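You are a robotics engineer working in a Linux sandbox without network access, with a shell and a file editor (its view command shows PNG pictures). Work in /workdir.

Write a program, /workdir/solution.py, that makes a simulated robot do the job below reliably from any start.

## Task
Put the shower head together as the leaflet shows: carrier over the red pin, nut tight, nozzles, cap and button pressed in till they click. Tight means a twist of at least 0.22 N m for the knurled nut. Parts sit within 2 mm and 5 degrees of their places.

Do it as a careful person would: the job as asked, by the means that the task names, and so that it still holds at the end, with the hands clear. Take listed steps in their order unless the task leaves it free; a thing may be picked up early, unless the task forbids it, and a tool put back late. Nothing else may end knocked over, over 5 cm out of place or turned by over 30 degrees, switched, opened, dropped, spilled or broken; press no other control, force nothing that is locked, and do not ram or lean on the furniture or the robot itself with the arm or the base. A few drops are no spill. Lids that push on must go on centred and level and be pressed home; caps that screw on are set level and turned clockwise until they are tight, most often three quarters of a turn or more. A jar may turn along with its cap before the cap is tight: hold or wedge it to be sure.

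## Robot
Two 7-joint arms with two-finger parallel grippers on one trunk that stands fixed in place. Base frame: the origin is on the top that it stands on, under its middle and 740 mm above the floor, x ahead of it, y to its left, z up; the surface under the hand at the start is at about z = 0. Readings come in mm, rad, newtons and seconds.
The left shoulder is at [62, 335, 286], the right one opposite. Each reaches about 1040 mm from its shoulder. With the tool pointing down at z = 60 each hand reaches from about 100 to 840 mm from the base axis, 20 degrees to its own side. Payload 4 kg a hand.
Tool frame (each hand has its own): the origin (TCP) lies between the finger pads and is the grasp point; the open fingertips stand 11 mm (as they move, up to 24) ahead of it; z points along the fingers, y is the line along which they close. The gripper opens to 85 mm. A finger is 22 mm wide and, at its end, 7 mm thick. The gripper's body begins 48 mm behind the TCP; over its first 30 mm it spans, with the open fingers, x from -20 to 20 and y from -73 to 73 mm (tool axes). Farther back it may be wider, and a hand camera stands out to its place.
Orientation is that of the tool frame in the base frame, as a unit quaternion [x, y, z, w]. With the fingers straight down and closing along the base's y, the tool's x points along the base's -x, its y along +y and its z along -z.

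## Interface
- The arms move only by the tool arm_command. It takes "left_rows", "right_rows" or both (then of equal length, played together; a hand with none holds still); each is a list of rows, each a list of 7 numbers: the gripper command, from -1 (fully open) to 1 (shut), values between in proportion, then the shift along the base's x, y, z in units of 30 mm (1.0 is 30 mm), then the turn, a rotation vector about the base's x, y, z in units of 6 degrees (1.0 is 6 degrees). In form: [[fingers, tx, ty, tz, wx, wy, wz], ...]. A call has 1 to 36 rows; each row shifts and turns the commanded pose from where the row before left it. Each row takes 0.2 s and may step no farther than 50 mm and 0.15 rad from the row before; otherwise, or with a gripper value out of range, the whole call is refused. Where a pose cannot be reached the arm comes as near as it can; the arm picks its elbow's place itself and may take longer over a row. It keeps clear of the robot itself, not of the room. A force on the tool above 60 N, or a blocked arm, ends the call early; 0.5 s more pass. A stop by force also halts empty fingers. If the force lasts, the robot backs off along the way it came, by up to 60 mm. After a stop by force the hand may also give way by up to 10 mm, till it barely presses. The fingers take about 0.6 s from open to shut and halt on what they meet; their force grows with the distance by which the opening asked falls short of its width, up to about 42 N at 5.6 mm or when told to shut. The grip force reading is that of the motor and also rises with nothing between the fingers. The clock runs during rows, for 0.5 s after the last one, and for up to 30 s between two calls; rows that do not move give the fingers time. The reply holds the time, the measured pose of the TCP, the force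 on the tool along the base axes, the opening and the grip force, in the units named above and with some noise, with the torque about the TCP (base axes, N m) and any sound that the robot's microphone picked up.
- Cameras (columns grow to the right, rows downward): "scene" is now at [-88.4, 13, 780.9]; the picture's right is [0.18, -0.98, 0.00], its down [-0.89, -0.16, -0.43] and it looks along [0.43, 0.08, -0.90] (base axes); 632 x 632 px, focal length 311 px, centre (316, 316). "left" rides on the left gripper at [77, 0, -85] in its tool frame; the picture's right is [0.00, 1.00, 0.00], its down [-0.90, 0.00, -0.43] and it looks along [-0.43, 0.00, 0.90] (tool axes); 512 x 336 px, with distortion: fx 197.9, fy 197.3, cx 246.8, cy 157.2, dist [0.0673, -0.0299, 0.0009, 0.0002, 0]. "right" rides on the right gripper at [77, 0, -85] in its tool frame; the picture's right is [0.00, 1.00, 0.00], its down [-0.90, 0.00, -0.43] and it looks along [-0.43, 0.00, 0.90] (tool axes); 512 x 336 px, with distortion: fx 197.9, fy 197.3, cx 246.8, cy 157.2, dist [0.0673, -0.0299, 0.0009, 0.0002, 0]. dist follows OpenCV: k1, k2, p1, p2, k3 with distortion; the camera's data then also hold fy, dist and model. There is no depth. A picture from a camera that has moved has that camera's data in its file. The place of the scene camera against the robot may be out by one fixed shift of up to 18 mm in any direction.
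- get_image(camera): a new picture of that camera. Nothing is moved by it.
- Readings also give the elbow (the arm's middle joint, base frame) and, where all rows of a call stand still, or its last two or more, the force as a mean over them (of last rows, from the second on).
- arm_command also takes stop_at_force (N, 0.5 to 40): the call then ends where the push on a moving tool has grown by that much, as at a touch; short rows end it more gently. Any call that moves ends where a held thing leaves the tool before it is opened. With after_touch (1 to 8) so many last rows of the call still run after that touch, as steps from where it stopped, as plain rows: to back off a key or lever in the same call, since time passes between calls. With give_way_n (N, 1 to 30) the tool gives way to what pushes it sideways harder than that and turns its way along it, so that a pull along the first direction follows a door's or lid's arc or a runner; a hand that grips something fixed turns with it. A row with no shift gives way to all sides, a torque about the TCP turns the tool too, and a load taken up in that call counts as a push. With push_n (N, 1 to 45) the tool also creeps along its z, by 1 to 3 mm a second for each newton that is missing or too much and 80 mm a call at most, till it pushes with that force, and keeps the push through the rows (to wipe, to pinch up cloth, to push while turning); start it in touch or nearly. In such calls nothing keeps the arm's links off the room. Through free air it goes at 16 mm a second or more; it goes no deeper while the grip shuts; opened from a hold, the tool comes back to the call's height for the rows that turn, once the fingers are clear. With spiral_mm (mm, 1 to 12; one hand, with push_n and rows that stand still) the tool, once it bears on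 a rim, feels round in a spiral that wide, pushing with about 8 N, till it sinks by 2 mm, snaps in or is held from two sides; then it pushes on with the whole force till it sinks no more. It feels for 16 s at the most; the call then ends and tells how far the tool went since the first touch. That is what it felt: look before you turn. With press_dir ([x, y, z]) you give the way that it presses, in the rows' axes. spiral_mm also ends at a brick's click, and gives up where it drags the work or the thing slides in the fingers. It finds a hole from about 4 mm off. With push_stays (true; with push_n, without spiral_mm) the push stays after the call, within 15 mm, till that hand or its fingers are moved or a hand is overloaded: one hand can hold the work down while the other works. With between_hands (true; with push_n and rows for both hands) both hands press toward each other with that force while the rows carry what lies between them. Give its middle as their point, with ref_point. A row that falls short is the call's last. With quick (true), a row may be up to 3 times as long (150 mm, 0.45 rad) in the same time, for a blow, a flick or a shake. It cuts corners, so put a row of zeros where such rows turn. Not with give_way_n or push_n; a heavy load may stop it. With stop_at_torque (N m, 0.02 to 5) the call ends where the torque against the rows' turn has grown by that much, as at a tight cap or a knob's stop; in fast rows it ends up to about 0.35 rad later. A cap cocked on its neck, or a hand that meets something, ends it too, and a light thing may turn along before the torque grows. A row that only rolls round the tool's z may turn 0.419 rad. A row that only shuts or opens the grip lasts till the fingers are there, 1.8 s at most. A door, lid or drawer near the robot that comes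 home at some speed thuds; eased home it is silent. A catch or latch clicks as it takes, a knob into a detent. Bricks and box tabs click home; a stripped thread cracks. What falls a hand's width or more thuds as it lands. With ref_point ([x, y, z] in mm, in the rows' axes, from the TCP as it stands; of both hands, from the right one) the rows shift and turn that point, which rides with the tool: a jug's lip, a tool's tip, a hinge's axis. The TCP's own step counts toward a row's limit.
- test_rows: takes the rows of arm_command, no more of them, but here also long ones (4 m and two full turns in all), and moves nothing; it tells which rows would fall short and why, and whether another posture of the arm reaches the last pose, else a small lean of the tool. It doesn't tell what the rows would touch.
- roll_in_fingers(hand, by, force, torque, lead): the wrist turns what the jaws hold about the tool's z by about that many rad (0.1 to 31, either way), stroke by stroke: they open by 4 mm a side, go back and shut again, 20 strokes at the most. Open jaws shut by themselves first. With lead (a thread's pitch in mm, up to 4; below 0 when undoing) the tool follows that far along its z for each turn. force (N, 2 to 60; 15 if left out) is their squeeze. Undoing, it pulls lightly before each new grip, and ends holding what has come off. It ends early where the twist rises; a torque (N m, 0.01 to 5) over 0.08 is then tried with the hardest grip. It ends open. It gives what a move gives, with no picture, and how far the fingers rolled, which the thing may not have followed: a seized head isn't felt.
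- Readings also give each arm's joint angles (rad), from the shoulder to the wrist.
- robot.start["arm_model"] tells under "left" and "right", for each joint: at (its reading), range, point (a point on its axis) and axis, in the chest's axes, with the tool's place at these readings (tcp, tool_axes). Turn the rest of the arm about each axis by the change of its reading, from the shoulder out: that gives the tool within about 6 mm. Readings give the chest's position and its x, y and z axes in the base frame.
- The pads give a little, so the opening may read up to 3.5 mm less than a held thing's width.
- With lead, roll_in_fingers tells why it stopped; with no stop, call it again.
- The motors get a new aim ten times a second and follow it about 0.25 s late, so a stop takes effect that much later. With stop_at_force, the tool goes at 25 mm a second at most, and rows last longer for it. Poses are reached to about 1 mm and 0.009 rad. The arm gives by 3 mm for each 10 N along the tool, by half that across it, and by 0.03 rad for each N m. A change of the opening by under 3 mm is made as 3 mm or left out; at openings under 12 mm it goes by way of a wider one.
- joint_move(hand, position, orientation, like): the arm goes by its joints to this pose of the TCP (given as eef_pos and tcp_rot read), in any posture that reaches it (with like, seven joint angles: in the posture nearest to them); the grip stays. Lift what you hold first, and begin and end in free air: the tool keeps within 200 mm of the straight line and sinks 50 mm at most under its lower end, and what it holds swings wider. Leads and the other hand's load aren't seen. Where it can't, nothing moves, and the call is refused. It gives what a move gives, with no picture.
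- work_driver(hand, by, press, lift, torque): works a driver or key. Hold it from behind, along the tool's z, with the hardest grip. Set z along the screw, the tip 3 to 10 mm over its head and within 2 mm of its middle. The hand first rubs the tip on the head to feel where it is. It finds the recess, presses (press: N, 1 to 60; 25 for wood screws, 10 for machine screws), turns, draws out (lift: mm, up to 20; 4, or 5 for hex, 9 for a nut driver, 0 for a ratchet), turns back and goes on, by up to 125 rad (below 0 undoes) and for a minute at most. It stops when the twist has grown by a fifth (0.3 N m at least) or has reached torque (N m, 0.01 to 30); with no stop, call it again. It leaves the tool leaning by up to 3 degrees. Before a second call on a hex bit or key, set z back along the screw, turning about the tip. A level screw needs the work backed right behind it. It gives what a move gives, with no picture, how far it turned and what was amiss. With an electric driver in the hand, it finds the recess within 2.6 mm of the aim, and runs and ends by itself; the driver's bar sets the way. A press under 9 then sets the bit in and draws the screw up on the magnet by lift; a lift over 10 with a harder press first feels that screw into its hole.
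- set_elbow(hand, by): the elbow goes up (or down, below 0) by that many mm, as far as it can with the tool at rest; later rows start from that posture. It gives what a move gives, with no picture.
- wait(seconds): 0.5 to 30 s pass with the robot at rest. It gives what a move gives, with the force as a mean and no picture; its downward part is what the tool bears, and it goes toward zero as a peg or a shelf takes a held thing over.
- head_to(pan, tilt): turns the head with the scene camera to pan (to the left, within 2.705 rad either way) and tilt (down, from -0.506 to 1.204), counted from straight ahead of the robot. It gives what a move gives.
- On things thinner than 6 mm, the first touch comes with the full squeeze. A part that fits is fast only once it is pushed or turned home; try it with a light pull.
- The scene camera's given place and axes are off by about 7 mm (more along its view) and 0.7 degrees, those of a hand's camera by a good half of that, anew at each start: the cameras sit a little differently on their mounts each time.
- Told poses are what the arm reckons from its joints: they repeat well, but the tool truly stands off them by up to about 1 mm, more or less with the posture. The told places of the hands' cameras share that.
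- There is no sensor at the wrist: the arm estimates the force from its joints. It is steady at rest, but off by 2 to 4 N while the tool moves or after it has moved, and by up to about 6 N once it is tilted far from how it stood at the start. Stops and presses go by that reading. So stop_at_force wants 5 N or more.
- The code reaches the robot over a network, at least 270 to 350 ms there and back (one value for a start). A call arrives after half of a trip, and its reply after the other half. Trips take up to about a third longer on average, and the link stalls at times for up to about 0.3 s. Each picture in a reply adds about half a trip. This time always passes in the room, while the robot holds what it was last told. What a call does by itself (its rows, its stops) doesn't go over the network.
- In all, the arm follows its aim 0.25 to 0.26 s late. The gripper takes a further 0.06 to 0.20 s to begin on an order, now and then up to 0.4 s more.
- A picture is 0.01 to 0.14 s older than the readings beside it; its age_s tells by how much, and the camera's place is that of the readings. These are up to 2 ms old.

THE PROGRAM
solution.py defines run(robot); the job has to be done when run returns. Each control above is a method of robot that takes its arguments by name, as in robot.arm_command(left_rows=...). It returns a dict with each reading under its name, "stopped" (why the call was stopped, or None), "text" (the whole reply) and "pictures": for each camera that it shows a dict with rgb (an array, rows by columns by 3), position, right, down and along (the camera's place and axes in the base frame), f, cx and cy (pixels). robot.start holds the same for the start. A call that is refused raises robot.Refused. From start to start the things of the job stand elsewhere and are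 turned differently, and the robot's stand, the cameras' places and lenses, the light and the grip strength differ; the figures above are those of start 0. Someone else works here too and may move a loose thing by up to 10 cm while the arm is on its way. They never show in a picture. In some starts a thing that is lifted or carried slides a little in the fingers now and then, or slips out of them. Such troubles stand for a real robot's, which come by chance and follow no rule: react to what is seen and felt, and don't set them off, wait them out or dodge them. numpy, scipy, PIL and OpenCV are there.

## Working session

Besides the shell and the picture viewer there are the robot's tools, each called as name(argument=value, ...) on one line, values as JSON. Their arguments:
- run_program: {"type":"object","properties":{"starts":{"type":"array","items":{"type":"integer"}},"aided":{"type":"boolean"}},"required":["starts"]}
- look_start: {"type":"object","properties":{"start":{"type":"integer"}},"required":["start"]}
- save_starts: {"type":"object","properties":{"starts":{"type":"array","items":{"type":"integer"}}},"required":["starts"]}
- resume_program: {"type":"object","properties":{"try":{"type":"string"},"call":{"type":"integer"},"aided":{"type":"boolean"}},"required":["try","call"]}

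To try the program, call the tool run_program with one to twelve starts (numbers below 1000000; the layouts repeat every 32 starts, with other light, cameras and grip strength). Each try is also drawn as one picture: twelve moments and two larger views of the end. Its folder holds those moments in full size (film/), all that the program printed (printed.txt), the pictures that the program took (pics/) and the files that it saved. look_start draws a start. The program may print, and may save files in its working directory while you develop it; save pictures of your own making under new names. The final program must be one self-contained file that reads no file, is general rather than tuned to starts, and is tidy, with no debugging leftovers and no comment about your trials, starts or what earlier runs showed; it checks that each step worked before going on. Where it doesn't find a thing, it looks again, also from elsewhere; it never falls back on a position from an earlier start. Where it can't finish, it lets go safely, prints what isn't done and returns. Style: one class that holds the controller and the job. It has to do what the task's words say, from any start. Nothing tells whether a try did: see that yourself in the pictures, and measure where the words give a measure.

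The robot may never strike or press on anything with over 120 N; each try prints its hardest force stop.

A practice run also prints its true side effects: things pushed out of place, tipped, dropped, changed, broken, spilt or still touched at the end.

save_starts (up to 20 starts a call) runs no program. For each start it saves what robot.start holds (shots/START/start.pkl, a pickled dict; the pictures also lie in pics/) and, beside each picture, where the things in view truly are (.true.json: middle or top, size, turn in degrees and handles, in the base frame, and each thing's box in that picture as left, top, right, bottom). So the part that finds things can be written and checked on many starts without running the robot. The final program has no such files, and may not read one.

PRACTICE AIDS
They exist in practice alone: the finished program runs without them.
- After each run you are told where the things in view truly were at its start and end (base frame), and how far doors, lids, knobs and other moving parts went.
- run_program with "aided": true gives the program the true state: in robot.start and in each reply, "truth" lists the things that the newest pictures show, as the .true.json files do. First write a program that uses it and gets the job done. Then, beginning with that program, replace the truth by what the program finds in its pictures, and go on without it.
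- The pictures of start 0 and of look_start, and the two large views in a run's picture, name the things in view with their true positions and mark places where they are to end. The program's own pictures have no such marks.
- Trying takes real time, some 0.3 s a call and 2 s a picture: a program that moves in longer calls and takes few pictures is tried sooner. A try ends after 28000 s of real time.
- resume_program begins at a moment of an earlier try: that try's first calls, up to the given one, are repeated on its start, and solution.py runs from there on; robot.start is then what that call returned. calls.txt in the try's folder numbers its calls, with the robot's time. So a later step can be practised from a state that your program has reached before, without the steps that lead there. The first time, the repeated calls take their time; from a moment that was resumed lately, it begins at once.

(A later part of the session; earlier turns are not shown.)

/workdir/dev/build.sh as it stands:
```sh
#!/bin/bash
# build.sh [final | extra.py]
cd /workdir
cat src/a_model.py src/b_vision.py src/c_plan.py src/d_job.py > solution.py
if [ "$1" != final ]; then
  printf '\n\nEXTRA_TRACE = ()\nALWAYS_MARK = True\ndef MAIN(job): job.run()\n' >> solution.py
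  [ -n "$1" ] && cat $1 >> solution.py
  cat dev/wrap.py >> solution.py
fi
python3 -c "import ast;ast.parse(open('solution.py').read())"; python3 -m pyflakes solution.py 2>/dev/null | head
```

View /workdir/runs/054_start12/film.png

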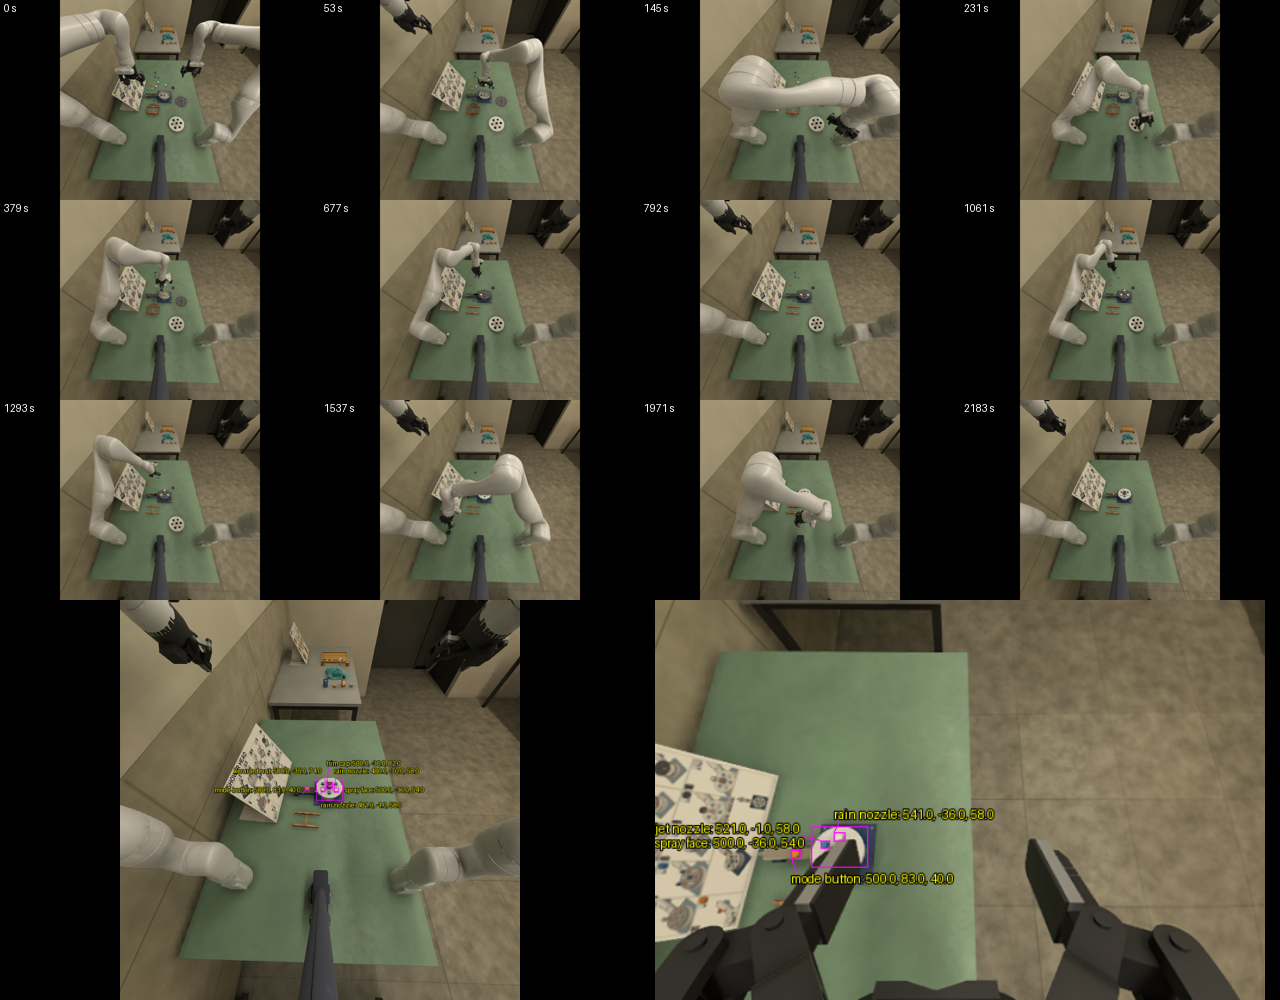

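```bash
cd /workdir && dev/build.sh final && cp solution.py dev/final_055.py && awk 'length>100' solution.py | wc -l && wc -l solution.py && python3 -m pyflakes solution.py; grep -n "#" solution.py | grep -v "# ----" ; grep -n -i "open(\|pickle\|truth\|debug\|start [0-9]" solution.py; diff dev/final_047.py solution.py; sed -n '/^def locate/,/^# ---.*steps and grips/p' solution.py
```

```text
0
1639 solution.py
222:# A pixel's colour is (log green/red, log green/blue, log brightness), less that of the table.
243:# band: the radii and height of the top's coloured area; rim and holes: outlines;
244:# hubs: discs (radius, z) that hide what lies behind them; width: between the fingers;
245:# grip: the least, the usual and the greatest height of the fingertips in a grip;
246:# profile: the circles (radius, z) that bound a part that is no plain cylinder
268:# The radii between which a top shows a recess or holes, and how uneven they make it look in a
269:# blurred picture; the underside of such a part is plain.
273:# The tilts at which a part can lie on a level surface and be told from each other by its shape.
382:# What is known round a part that has fallen: obstacles, its middle when fitted, other parts of
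383:# its kind, and guesses that have proved wrong.
813:# place: where the part's underside ends, on the body or on the carrier; yaws: how it may be
814:# turned there; entry: how far above its place it can first meet a rim; clicks: a push fit
835:# The nut is tight at NUT_TORQUE (N m); if it gets there within LEAST_NUT_TURN (rad), it binds.
837:# The height of the TCP in travel, and how far a part may have slid down in the fingers unseen.
840:# The tilts at which a part can be set down, each with a penalty for the work that is then left.
843:# hold: the part's pose in the tool frame; final: good for setting the part in its place
1407:        # The ring is so thin that the fingertips have to touch the table if it lies there.
376,377c376,377
< ROBOT_BLOCKS = [block(pose(), x, y, 900, radius=radius)
<                 for x, y, radius in ((0, 0, 62), (60, 330, 68), (60, -330, 68))]
---
> FEET = ((0, 0), (60, 330), (60, -330))
> ROBOT_BLOCKS = [block(pose(), x, y, 900, radius=55) for x, y in FEET]
877,878c877,878
< def grips_for(thing, tilts, shifts):
<     """Grips on a part, each with a penalty, for some tilts of the tool and shifts off the middle.
---
> def grips_for(thing, shifts):
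>     """Grips on a part, each with a penalty, for some shifts of the tool off its middle.
893c893
<     for tilt, yaw, shift, wall in product(tilts, ANY_YAW, shifts, walls):
---
>     for tilt, yaw, shift, wall in product(TILTS, ANY_YAW, shifts, walls):
941a942
>         self.doubtful = set()
1297,1298c1298,1299
<         for tilts, shifts in ((TILTS, (0,)), (TILTS[:5], (-8, 8))):
<             best = self.best_grip(thing, step, grips_for(thing, tilts, shifts), barred)
---
>         for shifts in ((0,), (-8, 8)):
>             best = self.best_grip(thing, step, grips_for(thing, shifts), barred)
1535c1536
<         for force in (28, 42):
---
>         for force in (28, 35):
1541c1542
<         """Presses the push fits again if one of them was heard to come loose."""
---
>         """Presses the push fits again if one was heard to come loose; notes those not felt."""
1543,1546c1544,1550
<             above = pose((*thing.pose[:2, 3], HOVER + 10), heading(self.hand, thing.pose[:3, 3]))
<             if self.popped and step.clicks and self.travel(above @ DOWN):
<                 self.clicked = False
<                 self.popped -= self.press(step, thing.pose)
---
>             if self.popped and step.clicks:
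>                 spot, self.clicked = thing.pose[:3, 3], False
>                 if self.travel(pose((*spot[:2], HOVER + 10), heading(self.hand, spot)) @ DOWN):
>                     self.popped -= self.press(step, thing.pose)
>                 felt_at = self.tool()[2, 3] - fingertip(0) - PARTS[step.name].height
>                 if not self.clicked and abs(felt_at - spot[2]) > 2.5:
>                     self.doubtful.add(step.name)
1547a1552
>         self.popped = 0
1625c1630,1631
<             print('A push fit may be loose.' if self.popped else 'The shower head is put together.')
---
>             print(f'Not sure to be home: {", ".join(self.doubtful)}' if self.doubtful
>                   else 'The shower head is put together.')
def locate(view, name, guess):
    """The exact pose of a part lying flat near the guess, and the share of outline that fits."""
    part = PARTS[name]
    frame, quality = fit_pose(view, part.rim, guess, (5, 5, 0, 0, 0, 0))
    if len(part.holes):
        frame = max((frame @ pose(yaw=yaw) for yaw in range(120)),
                    key=lambda trial: contrast(view, part.holes, trial, part.hubs))
        frame, quality = fit_pose(view, np.vstack([part.rim, part.holes]), frame,
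                                  (2, 2, 0, 0, 0, 3), part.hubs, (2.5, 1.5))
    if name == 'carrier':
        frame = max((frame @ pose(yaw=yaw) for yaw in (0, 120, 240)),
                    key=lambda trial: contrast(view, PIN_HOLE, trial, part.hubs))
    return frame, quality


RAYS = np.array([polar(1, angle)[:2] for angle in range(0, 360, 15)], np.float32)


def hulls(name, lies):
    """For each lie, which is a row of a part's middle and its axis, the points round the middle."""
    axes = lies[:, 3:]
    across = np.cross(axes, (0.6, 0.8, 0.03))
    across /= norm(across, axis=1, keepdims=True)
    return hull_points(name) @ np.stack([across, np.cross(axes, across), axes], 1)


def contours(view, name, lies):
    """For each lie, the part's silhouette and the rim of its nearer end: pixels and normals."""
    centres, axes = lies[:, :3], lies[:, 3:]
    middle = project(view, centres)[:, None]
    pixels = np.float32(project(view, centres[:, None] + hulls(name, lies)) - middle)
    radii = ((pixels @ RAYS.T).max(1)[:, None] / (RAYS @ RAYS.T).clip(0.01)).min(2)
    count = np.sum(hull_points(name)[:, 2] == hull_points(name)[0, 2])
    top_nearer = np.sum(axes * (view.camera[:3, 3] - centres), axis=1) > 0
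    rim = np.where(top_nearer[:, None, None], pixels[:, -count:], pixels[:, :count])
    along = np.roll(rim, 1, axis=1) - np.roll(rim, -1, axis=1)
    normals = along[..., ::-1] * (-1, 1) / (norm(along, axis=2, keepdims=True) + 1e-6)
    return (middle + radii[..., None] * RAYS, RAYS), (middle + rim, normals)


def sample(image, contour, offset):
    """An image's values at a distance outside a contour."""
    pixels, normals = contour
    return cv2.remap(image, np.float32(pixels + offset * normals), None, cv2.INTER_LINEAR)


def edge_on(rgb, contour, width, strong):
    """From 0 to 1, how strong an edge there is at each point of a contour, and how exact."""
    steps = np.diff([sample(rgb, contour, offset) for offset in (-width, 0, width)], axis=0)
    aside = norm(steps[0] - steps[1], axis=2) / (norm(steps, axis=3).sum(0) + 1e-3)
    strength = np.tanh(norm(steps.sum(0), axis=2) / strong)
    return strength, strength * (1 - 0.75 * aside)


def lie_fit(views, name, lies, blur):
    """How well the pictures show a part in each lie, by its colour and its edges."""
    fits, weights, width = 0, 0, 0.8 + blur
    for view in views:
        outline, rim = contours(view, name, lies)
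        scale = view.lens[0] / norm(lies[:, None, :3] - view.camera[:3, 3], axis=2, keepdims=True)
        layers = np.dstack([shows(view.labels, PARTS[name].colour), shows(view.labels, TABLE),
                            view.labels != HIDDEN])
        layers = cv2.resize(layers, None, fx=0.5, fy=0.5, interpolation=cv2.INTER_AREA)
        layers, rgb = (cv2.GaussianBlur(image, (0, 0), blur) for image in (layers, view.rgb))
        core, inside, outside = (sample(layers, outline, offset) for offset in (
            -(3 if name == 'ring' else 4.5) * scale, -width, width))
        seen = inside[..., 2] * outside[..., 2]
        own = ((core[..., 0] * seen).sum(1) / (0.6 * seen.sum(1) + 1e-6)).clip(0, 1)
        strength, exact = edge_on(rgb, outline, width, 0.15)
        fit = (0.35 + 0.25 * exact + 0.3 * edge_on(rgb, rim, width, 0.07)[1].mean(1, keepdims=True)
               + 0.3 * (outside - inside)[..., 1] - 0.5 * outside[..., 0] * (1 - 0.7 * strength))
        fits += own * np.mean(fit * seen, axis=1)
        weights += seen.mean(1)
    return fits / np.maximum(weights, 1.5)


def doubt(name, lies, setting):
    """What speaks against each lie: it has proved wrong, is sunk in an obstacle or in mid-air."""
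    part, centres = PARTS[name], lies[:, :3]
    against = sum(0.1 * (norm(centres - middle_of(thing), axis=1) < 7)
                  * (np.abs(lies[:, 3:] @ thing.pose[:3, 2]) > 0.9) for thing in setting.misjudged)
    if name in DISCS:
        return against
    core = (centres[:, None] + 0.6 * hulls(name, lies)[:, ::3]).reshape(-1, 3)
    room = np.minimum(gaps(core, setting.blocks).min(0), core[:, 2]).reshape(len(lies), -1).min(1)
    astray = norm(centres - setting.seat, axis=1) > 10
    return against + 0.05 * np.maximum(-1 - room, room - 0.5 * part.radius - 4).clip(0) * astray


def settle(name, lies, blocks, tilt):
    """Makes lies rest at a tilt on what is under them; without a tilt, keeps discs face up."""
    if tilt is not None:
        lies[:, 3:5] *= np.sin(np.radians(tilt)) / (norm(lies[:, 3:5], axis=1)[:, None] + 1e-9)
        lies[:, 5] = np.cos(np.radians(tilt))
        lies[:, 2] = (0 if name in DISCS else floor_under(lies[:, :3], blocks)) - underside(
            name, lying(name, (0, 0, 0), 0, tilt))
    elif name in DISCS:
        lies[lies[:, 5] < 0.5 * norm(lies[:, 3:], axis=1), 5] = 4
    lies[:, 3:] /= norm(lies[:, 3:], axis=1, keepdims=True)


def best_lie(views, name, centre, reach, setting, tilt):
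    """The pose within reach of centre that fits best, resting at a tilt or free, and its fit."""
    random, radius = np.random.default_rng(0), PARTS[name].radius
    count = int(1500 + reach ** 2 * (1.5 if tilt is None else 0.5))
    lies = np.hstack([centre + random.uniform(-reach, reach, (count, 3)),
                      random.normal(size=(count, 3))])
    lies[:, 2] = (random.uniform(3, 80, count) if name in DISCS else
                  random.uniform(0, radius + 10, count) + floor_under(lies[:, :3], setting.blocks))
    for spread in (4, 4, 3, 3, 2, 2, 1.5, 1.5, 1, 0.7, 0.5, 0.3):
        settle(name, lies, setting.blocks, tilt)
        fits = lie_fit(views, name, lies, max(0.7 * spread, 0.6))
        order = np.argsort(-fits)[:600]
        lies, fits = lies[order], fits[order] - doubt(name, lies[order], setting)
        lies = lies[np.argsort(-fits)]
        _, distinct = np.unique(np.round(lies[:, :3] / (2 * spread)), axis=0, return_index=True)
        best = lies[np.sort(distinct)[:32]]
        fresh = np.repeat(best, 640 // len(best), 0)
        fresh += spread * random.normal(size=fresh.shape) / np.repeat([1, radius], 3)
        fresh[::4, 3:] = random.normal(size=fresh[::4, 3:].shape)
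        lies = np.vstack([best, fresh])
    x, y, z = best[0, 3:]
    yaw, tilt = np.degrees([np.arctan2(-y, -x), np.arccos(z)])
    return lying(name, best[0, :3], yaw, tilt), fits.max()


def find_lie(views, name, centre, reach, setting):
    """A part that may lie in any way within reach of centre: its likeliest pose, and its fit."""
    for view, twin in product(views, setting.twins):
        hide(view, transform(twin.pose, outer_points(name)))
    for view in views if name == 'button' else ():
        far_from_orange = cv2.blur(shows(view.labels, 'orange'), (45, 45)) < 0.04
        view.labels[far_from_orange & (view.labels == LABELS['wood'])] = LABELS['tan']
    free, free_fit = best_lie(views, name, centre, reach, setting, None)
    resting, resting_fit = max((best_lie(views, name, centre, reach, setting, tilt)
                                for tilt in LIES.get(name, (0, 90))), key=lambda lie: lie[1])
    if resting_fit > free_fit - (0.12 if underside(name, free) < 4 else 0.04):
        return resting, resting_fit
    return free, free_fit


def marking(view, name, frame):
    """How uneven the upper end of a standing part looks where its top bears marks."""
    spots = np.array([polar(radius, angle, PARTS[name].height) for angle in range(0, 360, 5)
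                      for radius in np.linspace(*MARKS[name][:2], 8)])
    shade = np.log(rgb_at(view, project(view, transform(frame, spots[None])))[0].mean(1) + 0.03)
    return np.std(shade - spots @ np.linalg.lstsq(spots, shade, rcond=None)[0])


def fit_held(view, name, tool, hold):
    """The pose in the tool frame of a held ring, carrier or spray face, and the share that fits."""
    part, pads = PARTS[name], pose((0, 0, fingertip(PARTS[name].width) - 3))

    def moved(numbers):
        return pads @ nudge(numbers) @ inv(pads) @ hold

    def refine(start):
        numbers, quality = fit_edges(lambda numbers: [(view, tool @ moved(start + numbers))],
                                     np.vstack([part.rim, *part.holes]), part.hubs, spread,
                                     (4, 2.5, 1.5))
        return start + numbers, quality

    spread = np.array([2, 0.5, 1, 1, 2, 2])
    starts = [np.array([x, 0, 0, 0, 0, yaw]) for x, yaw in product((0, -4, 4), (0, -9, 9))]
    if name == 'ring':
        spread = np.array([3.0, 1, 2, 3, 3, 3])
        turns = np.arange(-12, 12.1, 1.5)
        trials = np.pad(lattice(turns, turns, turns), ((0, 0), (3, 0)))
        wall = np.vstack([loop(radius, z) for radius, z in product((59.5, 63.5), (1, 5))])[::3]
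        red = shows(labels_at(view, np.array([transform(tool @ moved(trial), wall)
                                              for trial in trials])), part.colour, 0.5)
        starts[1:] = trials[np.argsort(-red.mean(1))[:4]]
    numbers, quality = max(map(refine, starts), key=lambda fit: fit[1])
    slid = name == 'ring' or np.abs(numbers).max() > 1.5
    return moved(numbers if slid else numbers * (0.7, 0, 0, 0, 0, 0.5)), quality
# ---------------------------------------------------------------------------------- steps and grips
python3.13: No module named pyflakes
```

run_program(starts=[300,301,302,303,304,305,306,307,308,309,310,311])

```text
start 300: the program ran to its end; ended at 809 s after 394 calls; force stops 0; side effects: none; picture: runs/055_start300/film.png
truly, at the start (base frame, mm): water filter middle [598.0, 105.0, 10.0], turned 145.0 degrees; flow limiter middle [591.0, 160.0, 7.0], turned 147.0 degrees; sealing ring middle [334.0, 78.0, 15.0], turned -4.0 degrees; nozzle carrier middle [445.0, -216.0, 11.0], turned 114.0 degrees; spray face middle [193.0, -142.0, 14.0], turned 159.0 degrees; rain nozzle middle [664.0, -51.0, 9.0], turned 91.0 degrees; jet nozzle middle [443.0, 79.0, 9.0], turned -65.0 degrees; rain nozzle middle [640.0, 61.0, 9.0], turned -73.0 degrees; jet nozzle middle [819.0, 84.0, 9.0], turned -130.0 degrees; rain nozzle middle [711.0, 40.0, 9.0], turned 24.0 degrees; jet nozzle middle [797.0, 39.0, 9.0], turned 51.0 degrees; knurled nut middle [630.0, -138.0, 6.0], turned -121.0 degrees; trim cap middle [896.0, 86.0, 7.0], turned -6.0 degrees; mode button middle [676.0, 135.0, 8.0], turned 83.0 degrees; leaflet middle [529.0, 306.0, 133.0], turned -4.0 degrees; ring rest middle [334.0, 78.0, 6.0], turned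 -4.0 degrees
truly, at the end (base frame, mm): nozzle carrier middle [501.0, -35.0, 57.0], turned -1.0 degrees; spray face middle [500.0, -36.0, 54.0], turned 120.0 degrees; rain nozzle middle [480.0, -69.0, 58.0], turned 29.0 degrees; jet nozzle middle [461.0, -35.0, 58.0], turned -64.0 degrees; rain nozzle middle [481.0, 0.0, 58.0], turned -14.0 degrees; jet nozzle middle [520.0, -70.0, 58.0], turned -62.0 degrees; rain nozzle middle [541.0, -35.0, 58.0], turned 82.0 degrees; jet nozzle middle [521.0, -1.0, 58.0], turned 44.0 degrees; knurled nut middle [500.0, -35.0, 74.0], turned 158.0 degrees; trim cap middle [500.0, -35.0, 81.0], turned -32.0 degrees; mode button middle [500.0, 83.0, 40.0], turned 97.0 degrees
The shower head is put together.

start 301: the program ran to its end; ended at 804 s after 375 calls; force stops 0; side effects: none; picture: runs/055_start301/film.png
truly, at the start (base frame, mm): water filter middle [464.0, -36.0, 10.0], turned -161.0 degrees; flow limiter middle [467.0, -103.0, 7.0], turned -176.0 degrees; sealing ring middle [462.0, 221.0, 15.0], turned -92.0 degrees; nozzle carrier middle [160.0, 150.0, 11.0], turned 137.0 degrees; spray face middle [256.0, 381.0, 14.0], turned -99.0 degrees; rain nozzle middle [263.0, -277.0, 9.0], turned 46.0 degrees; jet nozzle middle [259.0, -116.0, 9.0], turned -75.0 degrees; rain nozzle middle [398.0, -147.0, 9.0], turned 156.0 degrees; jet nozzle middle [373.0, -78.0, 9.0], turned -122.0 degrees; rain nozzle middle [507.0, 105.0, 9.0], turned -47.0 degrees; jet nozzle middle [537.0, -88.0, 9.0], turned 66.0 degrees; knurled nut middle [290.0, -335.0, 6.0], turned -177.0 degrees; trim cap middle [291.0, -169.0, 7.0], turned -107.0 degrees; mode button middle [355.0, -216.0, 8.0],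 turned 147.0 degrees; ring rest middle [462.0, 221.0, 6.0], turned -92.0 degrees; leaflet middle [670.0, -30.0, 133.0], turned -88.0 degrees
truly, at the end (base frame, mm): nozzle carrier middle [315.0, 51.0, 57.0], turned -90.0 degrees; spray face middle [315.0, 50.0, 54.0], turned -90.0 degrees; rain nozzle middle [315.0, 11.0, 58.0], turned 122.0 degrees; jet nozzle middle [314.0, 91.0, 58.0], turned -75.0 degrees; rain nozzle middle [280.0, 70.0, 58.0], turned 95.0 degrees; jet nozzle middle [280.0, 30.0, 58.0], turned 178.0 degrees; rain nozzle middle [349.0, 71.0, 58.0], turned -17.0 degrees; jet nozzle middle [349.0, 31.0, 58.0], turned 127.0 degrees; knurled nut middle [315.0, 50.0, 74.0], turned -158.0 degrees; trim cap middle [315.0, 50.0, 81.0], turned -92.0 degrees; mode button middle [433.0, 50.0, 40.0], turned -129.0 degrees
button: the fingers did not get the button
button: it slipped out of the fingers
The shower head is put together.

start 302: the program ran to its end; ended at 670 s after 311 calls; force stops 0; side effects: none; picture: runs/055_start302/film.png
truly, at the start (base frame, mm): water filter middle [155.0, -60.0, 10.0], turned -16.0 degrees; flow limiter middle [395.0, 50.0, 7.0], turned 41.0 degrees; sealing ring middle [445.0, 358.0, 15.0], turned -104.0 degrees; nozzle carrier middle [227.0, 294.0, 11.0], turned -37.0 degrees; spray face middle [247.0, 531.0, 14.0], turned -129.0 degrees; rain nozzle middle [178.0, 118.0, 9.0], turned -49.0 degrees; jet nozzle middle [326.0, -274.0, 9.0], turned -143.0 degrees; rain nozzle middle [223.0, 15.0, 9.0], turned -118.0 degrees; jet nozzle middle [438.0, 44.0, 9.0], turned -79.0 degrees; rain nozzle middle [114.0, 70.0, 9.0], turned -68.0 degrees; jet nozzle middle [162.0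, 64.0, 9.0], turned -31.0 degrees; knurled nut middle [438.0, -242.0, 6.0], turned -179.0 degrees; trim cap middle [306.0, -77.0, 7.0], turned 51.0 degrees; mode button middle [323.0, -9.0, 8.0], turned -5.0 degrees; leaflet middle [641.0, 251.0, 133.0], turned -90.0 degrees; ring rest middle [445.0, 358.0, 6.0], turned -104.0 degrees
truly, at the end (base frame, mm): spray face middle [315.0, 149.0, 54.0], turned 150.0 degrees; rain nozzle middle [350.0, 169.0, 58.0], turned 55.0 degrees; jet nozzle middle [350.0, 129.0, 58.0], turned 157.0 degrees; rain nozzle middle [281.0, 170.0, 58.0], turned -179.0 degrees; jet nozzle middle [316.0, 189.0, 58.0], turned -80.0 degrees; rain nozzle middle [315.0, 109.0, 58.0], turned 141.0 degrees; jet nozzle middle [280.0, 130.0, 58.0], turned 87.0 degrees; knurled nut middle [315.0, 150.0, 74.0], turned 151.0 degrees; trim cap middle [315.0, 150.0, 81.0], turned 81.0 degrees; mode button middle [433.0, 150.0, 41.0], turned -4.0 degrees
The shower head is put together.

start 303: the program ran to its end; ended at 725 s after 347 calls; force stops 0; side effects: none; picture: runs/055_start303/film.png
truly, at the start (base frame, mm): water filter middle [489.0, 172.0, 10.0], turned 165.0 degrees; flow limiter middle [392.0, 159.0, 7.0], turned -108.0 degrees; sealing ring middle [824.0, 7.0, 15.0], turned 177.0 degrees; nozzle carrier middle [757.0, 206.0, 11.0], turned -48.0 degrees; spray face middle [1022.0, 114.0, 14.0], turned 61.0 degrees; rain nozzle middle [586.0, 152.0, 9.0], turned -154.0 degrees; jet nozzle middle [202.0, -13.0, 9.0], turned 164.0 degrees; rain nozzle middle [314.0, 136.0, 9.0], turned -173.0 degrees; jet nozzle middle [276.0, -20.0, 9.0], turned -156.0 degrees; rain nozzle middle [667.0,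 -182.0, 9.0], turned 177.0 degrees; jet nozzle middle [297.0, 183.0, 9.0], turned 21.0 degrees; knurled nut middle [395.0, -55.0, 6.0], turned 4.0 degrees; trim cap middle [468.0, -5.0, 7.0], turned -2.0 degrees; mode button middle [446.0, 103.0, 8.0], turned -133.0 degrees; leaflet middle [551.0, -340.0, 133.0], turned 174.0 degrees
truly, at the end (base frame, mm): spray face middle [600.0, 35.0, 54.0], turned 60.0 degrees; rain nozzle middle [620.0, -1.0, 58.0], turned -65.0 degrees; jet nozzle middle [640.0, 34.0, 58.0], turned 164.0 degrees; rain nozzle middle [560.0, 34.0, 58.0], turned -53.0 degrees; jet nozzle middle [580.0, 69.0, 58.0], turned 145.0 degrees; rain nozzle middle [620.0, 69.0, 58.0], turned 133.0 degrees; jet nozzle middle [580.0, 0.0, 58.0], turned -39.0 degrees; knurled nut middle [600.0, 35.0, 74.0], turned -56.0 degrees; trim cap middle [600.0, 35.0, 82.0], turned 13.0 degrees; mode button middle [600.0, -83.0, 41.0], turned -134.0 degrees
The shower head is put together.

start 304: the program ran to its end; ended at 709 s after 337 calls; force stops 0; side effects: none; picture: runs/055_start304/film.png
truly, at the start (base frame, mm): water filter middle [299.0, -126.0, 10.0], turned -20.0 degrees; flow limiter middle [293.0, -169.0, 7.0], turned 146.0 degrees; sealing ring middle [287.0, 183.0, 15.0], turned -70.0 degrees; nozzle carrier middle [82.0, 185.0, 11.0], turned -179.0 degrees; spray face middle [311.0, 393.0, 14.0], turned -134.0 degrees; rain nozzle middle [387.0, -215.0, 9.0], turned 34.0 degrees; jet nozzle middle [457.0, -111.0, 9.0], turned 161.0 degrees; rain nozzle middle [427.0, -69.0, 9.0], turned 35.0 degrees; jet nozzle middle [345.0, -143.0, 9.0], turned 134.0 degrees; rain nozzle middle [223.0, -172.0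, 9.0], turned -48.0 degrees; jet nozzle middle [256.0, -317.0, 9.0], turned -22.0 degrees; knurled nut middle [424.0, -267.0, 6.0], turned -7.0 degrees; trim cap middle [52.0, -95.0, 7.0], turned -122.0 degrees; mode button middle [223.0, -216.0, 8.0], turned -87.0 degrees; leaflet middle [623.0, -52.0, 133.0], turned -82.0 degrees; ring rest middle [287.0, 183.0, 6.0], turned -70.0 degrees
truly, at the end (base frame, mm): spray face middle [265.0, 1.0, 54.0], turned -90.0 degrees; rain nozzle middle [266.0, -39.0, 58.0], turned 153.0 degrees; jet nozzle middle [300.0, -19.0, 58.0], turned 86.0 degrees; rain nozzle middle [231.0, 21.0, 58.0], turned -74.0 degrees; rain nozzle middle [300.0, 21.0, 58.0], turned -32.0 degrees; jet nozzle middle [231.0, -19.0, 58.0], turned -82.0 degrees; knurled nut middle [265.0, 0.0, 74.0], turned -24.0 degrees; trim cap middle [265.0, 0.0, 81.0], turned -134.0 degrees; mode button middle [383.0, 0.0, 40.0], turned -71.0 degrees
jet nozzle: the jet nozzle cannot be reached
The shower head is put together.

start 305: the program ran to its end; ended at 711 s after 347 calls; force stops 0; side effects: none; picture: runs/055_start305/film.png
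truly, at the start (base frame, mm): water filter middle [444.0, -45.0, 10.0], turned 79.0 degrees; flow limiter middle [302.0, -20.0, 7.0], turned 81.0 degrees; sealing ring middle [769.0, -96.0, 15.0], turned -178.0 degrees; nozzle carrier middle [791.0, 127.0, 11.0], turned 133.0 degrees; spray face middle [944.0, -116.0, 14.0], turned 26.0 degrees; rain nozzle middle [446.0, 219.0, 9.0], turned -142.0 degrees; jet nozzle middle [373.0, -45.0, 9.0], turned -68.0 degrees; rain nozzle middle [245.0, -56.0, 9.0], turned 13.0 degrees; jet nozzle middle [600.0, 199.0, 9.0], turned -40.0 degrees; rain nozzle middle [450.0, 56.0, 9.0], turned 150.0 degrees; jet nozzle middle [450.0, 116.0, 9.0], turned 5.0 degrees; knurled nut middle [254.0, 48.0, 6.0], turned -113.0 degrees; trim cap middle [503.0, -144.0, 7.0], turned -47.0 degrees; mode button middle [344.0, 99.0, 8.0], turned -155.0 degrees; leaflet middle [553.0, -299.0, 133.0], turned -177.0 degrees
truly, at the end (base frame, mm): sealing ring middle [600.0, 35.0, 43.0], turned 137.0 degrees; nozzle carrier middle [600.0, 34.0, 57.0], turned -180.0 degrees; spray face middle [600.0, 35.0, 54.0], turned 60.0 degrees; rain nozzle middle [620.0, 69.0, 58.0], turned 158.0 degrees; jet nozzle middle [640.0, 34.0, 58.0], turned -67.0 degrees; rain nozzle middle [560.0, 34.0, 58.0], turned -53.0 degrees; jet nozzle middle [580.0, 69.0, 58.0], turned 81.0 degrees; rain nozzle middle [620.0, 0.0, 58.0], turned 150.0 degrees; jet nozzle middle [580.0, -1.0, 58.0], turned -55.0 degrees; knurled nut middle [600.0, 35.0, 74.0], turned -144.0 degrees; trim cap middle [600.0, 35.0, 82.0], turned -47.0 degrees; mode button middle [600.0, -83.0, 40.0], turned -154.0 degrees
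The shower head is put together.

start 306: the program ran to its end; ended at 969 s after 456 calls; force stops 0; side effects: none; picture: runs/055_start306/film.png
truly, at the start (base frame, mm): water filter middle [503.0, 188.0, 10.0], turned 124.0 degrees; flow limiter middle [467.0, -64.0, 7.0], turned 79.0 degrees; sealing ring middle [795.0, -74.0, 15.0], turned 172.0 degrees; nozzle carrier middle [783.0, 138.0, 11.0], turned 75.0 degrees; spray face middle [974.0, 177.0, 14.0], turned 59.0 degrees; rain nozzle middle [241.0, 99.0, 9.0], turned -168.0 degrees; jet nozzle middle [318.0, -90.0, 9.0], turned -88.0 degrees; rain nozzle middle [359.0, -225.0, 9.0], turned 23.0 degrees; jet nozzle middle [488.0, -115.0, 9.0], turned 156.0 degrees; rain nozzle middle [659.0, -142.0, 9.0], turned 91.0 degrees; jet nozzle middle [465.0, 8.0, 9.0], turned -119.0 degrees; knurled nut middle [163.0, -53.0, 6.0], turned -73.0 degrees; trim cap middle [427.0, 99.0, 7.0], turned 8.0 degrees; mode button middle [394.0, -136.0, 8.0], turned 23.0 degrees; leaflet middle [703.0, -311.0, 133.0], turned 167.0 degrees
truly, at the end (base frame, mm): spray face middle [600.0, 34.0, 54.0], turned 60.0 degrees; rain nozzle middle [561.0, 34.0, 58.0], turned 122.0 degrees; rain nozzle middle [620.0, 69.0, 58.0], turned -36.0 degrees; jet nozzle middle [580.0, 69.0, 58.0], turned 97.0 degrees; rain nozzle middle [621.0, 0.0, 58.0], turned 106.0 degrees; jet nozzle middle [641.0, 35.0, 58.0], turned -120.0 degrees; knurled nut middle [600.0, 35.0, 74.0], turned -43.0 degrees; trim cap middle [600.0, 35.0, 81.0], turned 39.0 degrees; mode button middle [600.0, -83.0, 40.0], turned 7.0 degrees
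rain nozzle: it slipped out of the fingers
The shower head is put together.

start 307: the program ran to its end; ended at 812 s after 379 calls; force stops 0; side effects: none; picture: runs/055_start307/film.png
truly, at the start (base frame, mm): water filter middle [388.0, -93.0, 10.0], turned 86.0 degrees; flow limiter middle [230.0, -169.0, 7.0], turned -176.0 degrees; sealing ring middle [462.0, 220.0, 15.0], turned -67.0 degrees; nozzle carrier middle [211.0, 228.0, 11.0], turned -30.0 degrees; spray face middle [511.0, 405.0, 14.0], turned -171.0 degrees; rain nozzle middle [489.0, -66.0, 9.0], turned -153.0 degrees; jet nozzle middle [313.0, -59.0, 9.0], turned 4.0 degrees; rain nozzle middle [203.0, -87.0, 9.0], turned 80.0 degrees; jet nozzle middle [453.0, -13.0, 9.0], turned 0.0 degrees; rain nozzle middle [322.0, -265.0, 9.0], turned -27.0 degrees; jet nozzle middle [144.0, -39.0, 9.0], turned -135.0 degrees; knurled nut middle [507.0, -161.0, 6.0], turned 136.0 degrees; trim cap middle [370.0, -213.0, 7.0], turned -126.0 degrees; mode button middle [406.0, -29.0, 8.0], turned -41.0 degrees; leaflet middle [687.0, 21.0, 133.0], turned -96.0 degrees; ring rest middle [462.0, 220.0, 6.0], turned -67.0 degrees
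truly, at the end (base frame, mm): spray face middle [314.0, 51.0, 54.0], turned 150.0 degrees; rain nozzle middle [349.0, 71.0, 58.0], turned -77.0 degrees; rain nozzle middle [280.0, 70.0, 58.0], turned 22.0 degrees; jet nozzle middle [280.0, 30.0, 58.0], turned 45.0 degrees; rain nozzle middle [315.0, 11.0, 58.0], turned -86.0 degrees; jet nozzle middle [350.0, 31.0, 58.0], turned -150.0 degrees; knurled nut middle [315.0, 50.0, 74.0], turned -103.0 degrees; trim cap middle [315.0, 50.0, 82.0], turned -111.0 degrees; mode button middle [433.0, 50.0, 40.0], turned -41.0 degrees
The shower head is put together.

start 308: the program ran to its end; ended at 692 s after 328 calls; force stops 0; side effects: none; picture: runs/055_start308/film.png
truly, at the start (base frame, mm): water filter middle [410.0, 28.0, 10.0], turned -48.0 degrees; flow limiter middle [407.0, -17.0, 7.0], turned 26.0 degrees; sealing ring middle [803.0, -56.0, 15.0], turned -149.0 degrees; nozzle carrier middle [633.0, 239.0, 11.0], turned 165.0 degrees; spray face middle [821.0, 167.0, 14.0], turned -90.0 degrees; rain nozzle middle [209.0, 72.0, 9.0], turned -75.0 degrees; jet nozzle middle [482.0, -24.0, 9.0], turned 48.0 degrees; rain nozzle middle [389.0, 105.0, 9.0], turned 84.0 degrees; jet nozzle middle [466.0, 158.0, 9.0], turned -18.0 degrees; rain nozzle middle [330.0, 277.0, 9.0], turned 62.0 degrees; jet nozzle middle [433.0, 249.0, 9.0], turned -31.0 degrees; knurled nut middle [407.0, -132.0, 6.0], turned 131.0 degrees; trim cap middle [285.0, -46.0, 7.0], turned 24.0 degrees; mode button middle [458.0, 61.0, 8.0], turned 113.0 degrees; leaflet middle [736.0, -277.0, 133.0], turned 179.0 degrees; ring rest middle [803.0, -56.0, 6.0], turned -149.0 degrees
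truly, at the end (base frame, mm): spray face middle [599.0, 36.0, 54.0], turned -60.0 degrees; rain nozzle middle [620.0, 70.0, 58.0], turned -134.0 degrees; rain nozzle middle [620.0, 1.0, 58.0], turned 113.0 degrees; jet nozzle middle [580.0, 70.0, 58.0], turned 102.0 degrees; rain nozzle middle [560.0, 35.0, 58.0], turned 3.0 degrees; knurled nut middle [600.0, 35.0, 74.0], turned 68.0 degrees; trim cap middle [600.0, 35.0, 81.0], turned 39.0 degrees; mode button middle [600.0, -83.0, 40.0], turned 99.0 degrees
The shower head is put together.

start 309: the program ran to its end; ended at 737 s after 353 calls; force stops 0; side effects: none; picture: runs/055_start309/film.png
truly, at the start (base frame, mm): water filter middle [310.0, -48.0, 10.0], turned 30.0 degrees; flow limiter middle [440.0, 187.0, 7.0], turned 24.0 degrees; sealing ring middle [771.0, -74.0, 15.0], turned -176.0 degrees; nozzle carrier middle [752.0, 134.0, 11.0], turned 49.0 degrees; spray face middle [997.0, 44.0, 14.0], turned 164.0 degrees; rain nozzle middle [399.0, 17.0, 9.0], turned -96.0 degrees; jet nozzle middle [392.0, -149.0, 9.0], turned -61.0 degrees; rain nozzle middle [567.0, 228.0, 9.0], turned -135.0 degrees; jet nozzle middle [497.0, 158.0, 9.0], turned 167.0 degrees; rain nozzle middle [671.0, -89.0, 9.0], turned 63.0 degrees; jet nozzle middle [338.0, -202.0, 9.0], turned 23.0 degrees; knurled nut middle [276.0, 87.0, 6.0], turned -69.0 degrees; trim cap middle [419.0, 128.0, 7.0], turned 2.0 degrees; mode button middle [403.0, -43.0, 8.0], turned -112.0 degrees; leaflet middle [688.0, -284.0, 133.0], turned 179.0 degrees
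truly, at the end (base frame, mm): spray face middle [599.0, 36.0, 54.0], turned 180.0 degrees; rain nozzle middle [620.0, 70.0, 58.0], turned -156.0 degrees; jet nozzle middle [580.0, 70.0, 58.0], turned 74.0 degrees; rain nozzle middle [560.0, 36.0, 58.0], turned 150.0 degrees; jet nozzle middle [640.0, 36.0, 58.0], turned 167.0 degrees; rain nozzle middle [620.0, 1.0, 58.0], turned 79.0 degrees; jet nozzle middle [580.0, 1.0, 58.0], turned -38.0 degrees; knurled nut middle [600.0, 35.0, 74.0], turned -141.0 degrees; trim cap middle [600.0, 35.0, 81.0], turned 2.0 degrees; mode button middle [600.0, -83.0, 40.0], turned -126.0 degrees
The shower head is put together.

start 310: the program ran to its end; ended at 676 s after 324 calls; force stops 0; side effects: none; picture: runs/055_start310/film.png
truly, at the start (base frame, mm): water filter middle [490.0, -244.0, 10.0], turned -103.0 degrees; flow limiter middle [426.0, -170.0, 7.0], turned 166.0 degrees; sealing ring middle [442.0, 168.0, 15.0], turned -97.0 degrees; nozzle carrier middle [169.0, 76.0, 11.0], turned -27.0 degrees; spray face middle [397.0, 338.0, 14.0], turned -1.0 degrees; rain nozzle middle [197.0, -330.0, 9.0], turned 166.0 degrees; jet nozzle middle [112.0, -178.0, 9.0], turned -152.0 degrees; rain nozzle middle [290.0, -328.0, 9.0], turned -23.0 degrees; jet nozzle middle [372.0, -162.0, 9.0], turned 96.0 degrees; rain nozzle middle [187.0, -61.0, 9.0], turned 45.0 degrees; jet nozzle middle [346.0, -297.0, 9.0], turned 89.0 degrees; knurled nut middle [196.0, -123.0, 6.0], turned -20.0 degrees; trim cap middle [316.0, -530.0, 7.0], turned 162.0 degrees; mode button middle [438.0, -214.0, 8.0], turned -110.0 degrees; leaflet middle [649.0, 0.0, 133.0], turned -84.0 degrees; ring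 rest middle [442.0, 168.0, 6.0], turned -97.0 degrees
truly, at the end (base frame, mm): nozzle carrier middle [315.0, -49.0, 57.0], turned -90.0 degrees; spray face middle [315.0, -50.0, 54.0], turned -90.0 degrees; rain nozzle middle [315.0, -89.0, 58.0], turned -75.0 degrees; jet nozzle middle [349.0, -69.0, 58.0], turned 148.0 degrees; rain nozzle middle [280.0, -29.0, 58.0], turned -68.0 degrees; jet nozzle middle [315.0, -9.0, 58.0], turned 174.0 degrees; rain nozzle middle [349.0, -29.0, 58.0], turned 120.0 degrees; jet nozzle middle [280.0, -69.0, 58.0], turned 29.0 degrees; knurled nut middle [315.0, -50.0, 74.0], turned -81.0 degrees; trim cap middle [315.0, -50.0, 81.0], turned -107.0 degrees; mode button middle [433.0, -50.0, 40.0], turned -125.0 degrees
jet nozzle: the jet nozzle has moved
The shower head is put together.

start 311: the program ran to its end; ended at 690 s after 341 calls; force stops 0; side effects: none; picture: runs/055_start311/film.png
truly, at the start (base frame, mm): water filter middle [328.0, -216.0, 10.0], turned 146.0 degrees; flow limiter middle [392.0, -71.0, 7.0], turned 137.0 degrees; sealing ring middle [412.0, 261.0, 15.0], turned -95.0 degrees; nozzle carrier middle [212.0, 291.0, 11.0], turned -61.0 degrees; spray face middle [322.0, 489.0, 14.0], turned -85.0 degrees; rain nozzle middle [239.0, -211.0, 9.0], turned 59.0 degrees; jet nozzle middle [355.0, -100.0, 9.0], turned -75.0 degrees; rain nozzle middle [161.0, -29.0, 9.0], turned -34.0 degrees; jet nozzle middle [224.0, -323.0, 9.0], turned -28.0 degrees; rain nozzle middle [148.0, -275.0, 9.0], turned 10.0 degrees; jet nozzle middle [215.0, -79.0, 9.0], turned 161.0 degrees; knurled nut middle [70.0, -150.0, 6.0], turned -99.0 degrees; trim cap middle [283.0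, -89.0, 7.0], turned 136.0 degrees; mode button middle [447.0, -8.0, 8.0], turned 172.0 degrees; leaflet middle [641.0, 76.0, 133.0], turned -93.0 degrees; ring rest middle [412.0, 261.0, 6.0], turned -95.0 degrees
truly, at the end (base frame, mm): spray face middle [264.0, 100.0, 54.0], turned 150.0 degrees; rain nozzle middle [230.0, 120.0, 58.0], turned 13.0 degrees; rain nozzle middle [299.0, 120.0, 58.0], turned 25.0 degrees; jet nozzle middle [299.0, 80.0, 58.0], turned -88.0 degrees; rain nozzle middle [264.0, 60.0, 58.0], turned 49.0 degrees; knurled nut middle [265.0, 100.0, 74.0], turned -70.0 degrees; trim cap middle [265.0, 100.0, 81.0], turned 150.0 degrees; mode button middle [383.0, 100.0, 40.0], turned -157.0 degrees
limiter: the fingers did not get the limiter
The shower head is put together.
```

```bash
cd /workdir && cat dev/v_ends.py; ls runs/055_start308/pics | tail -6
```

```text
exec(open('/workdir/dev/lib.py').read())
r=sys.argv[1]; V=pickle.load(open(f'/workdir/runs/{r}/views.pkl','rb')); I=pickle.load(open(f'/workdir/runs/{r}/insp.pkl','rb')); ims=[]
for k in map(int,sys.argv[2:]):
    e=I[k]
    for i,half,z in ((e['idx'][0],18,5),(e['idx'][-1]+2,30,3)):
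        d=V[i]; v=mk(d); T=[t for t in d['truth'] if TN.get(t['name'])==e['name']]; t=min(T,key=lambda t:norm(t['centre']-e['centre']))
        ims.append(tag(crop(v,up((v.rgb*255).round().astype(np.uint8),z),t['centre'],half,z),f"{k} {t['tilt']}"))
save('v/a.png',grid(ims,int(os.environ.get('N',4))))
312_left.json
312_left.png
329_left.json
329_left.png
351_left.json
351_left.png
```

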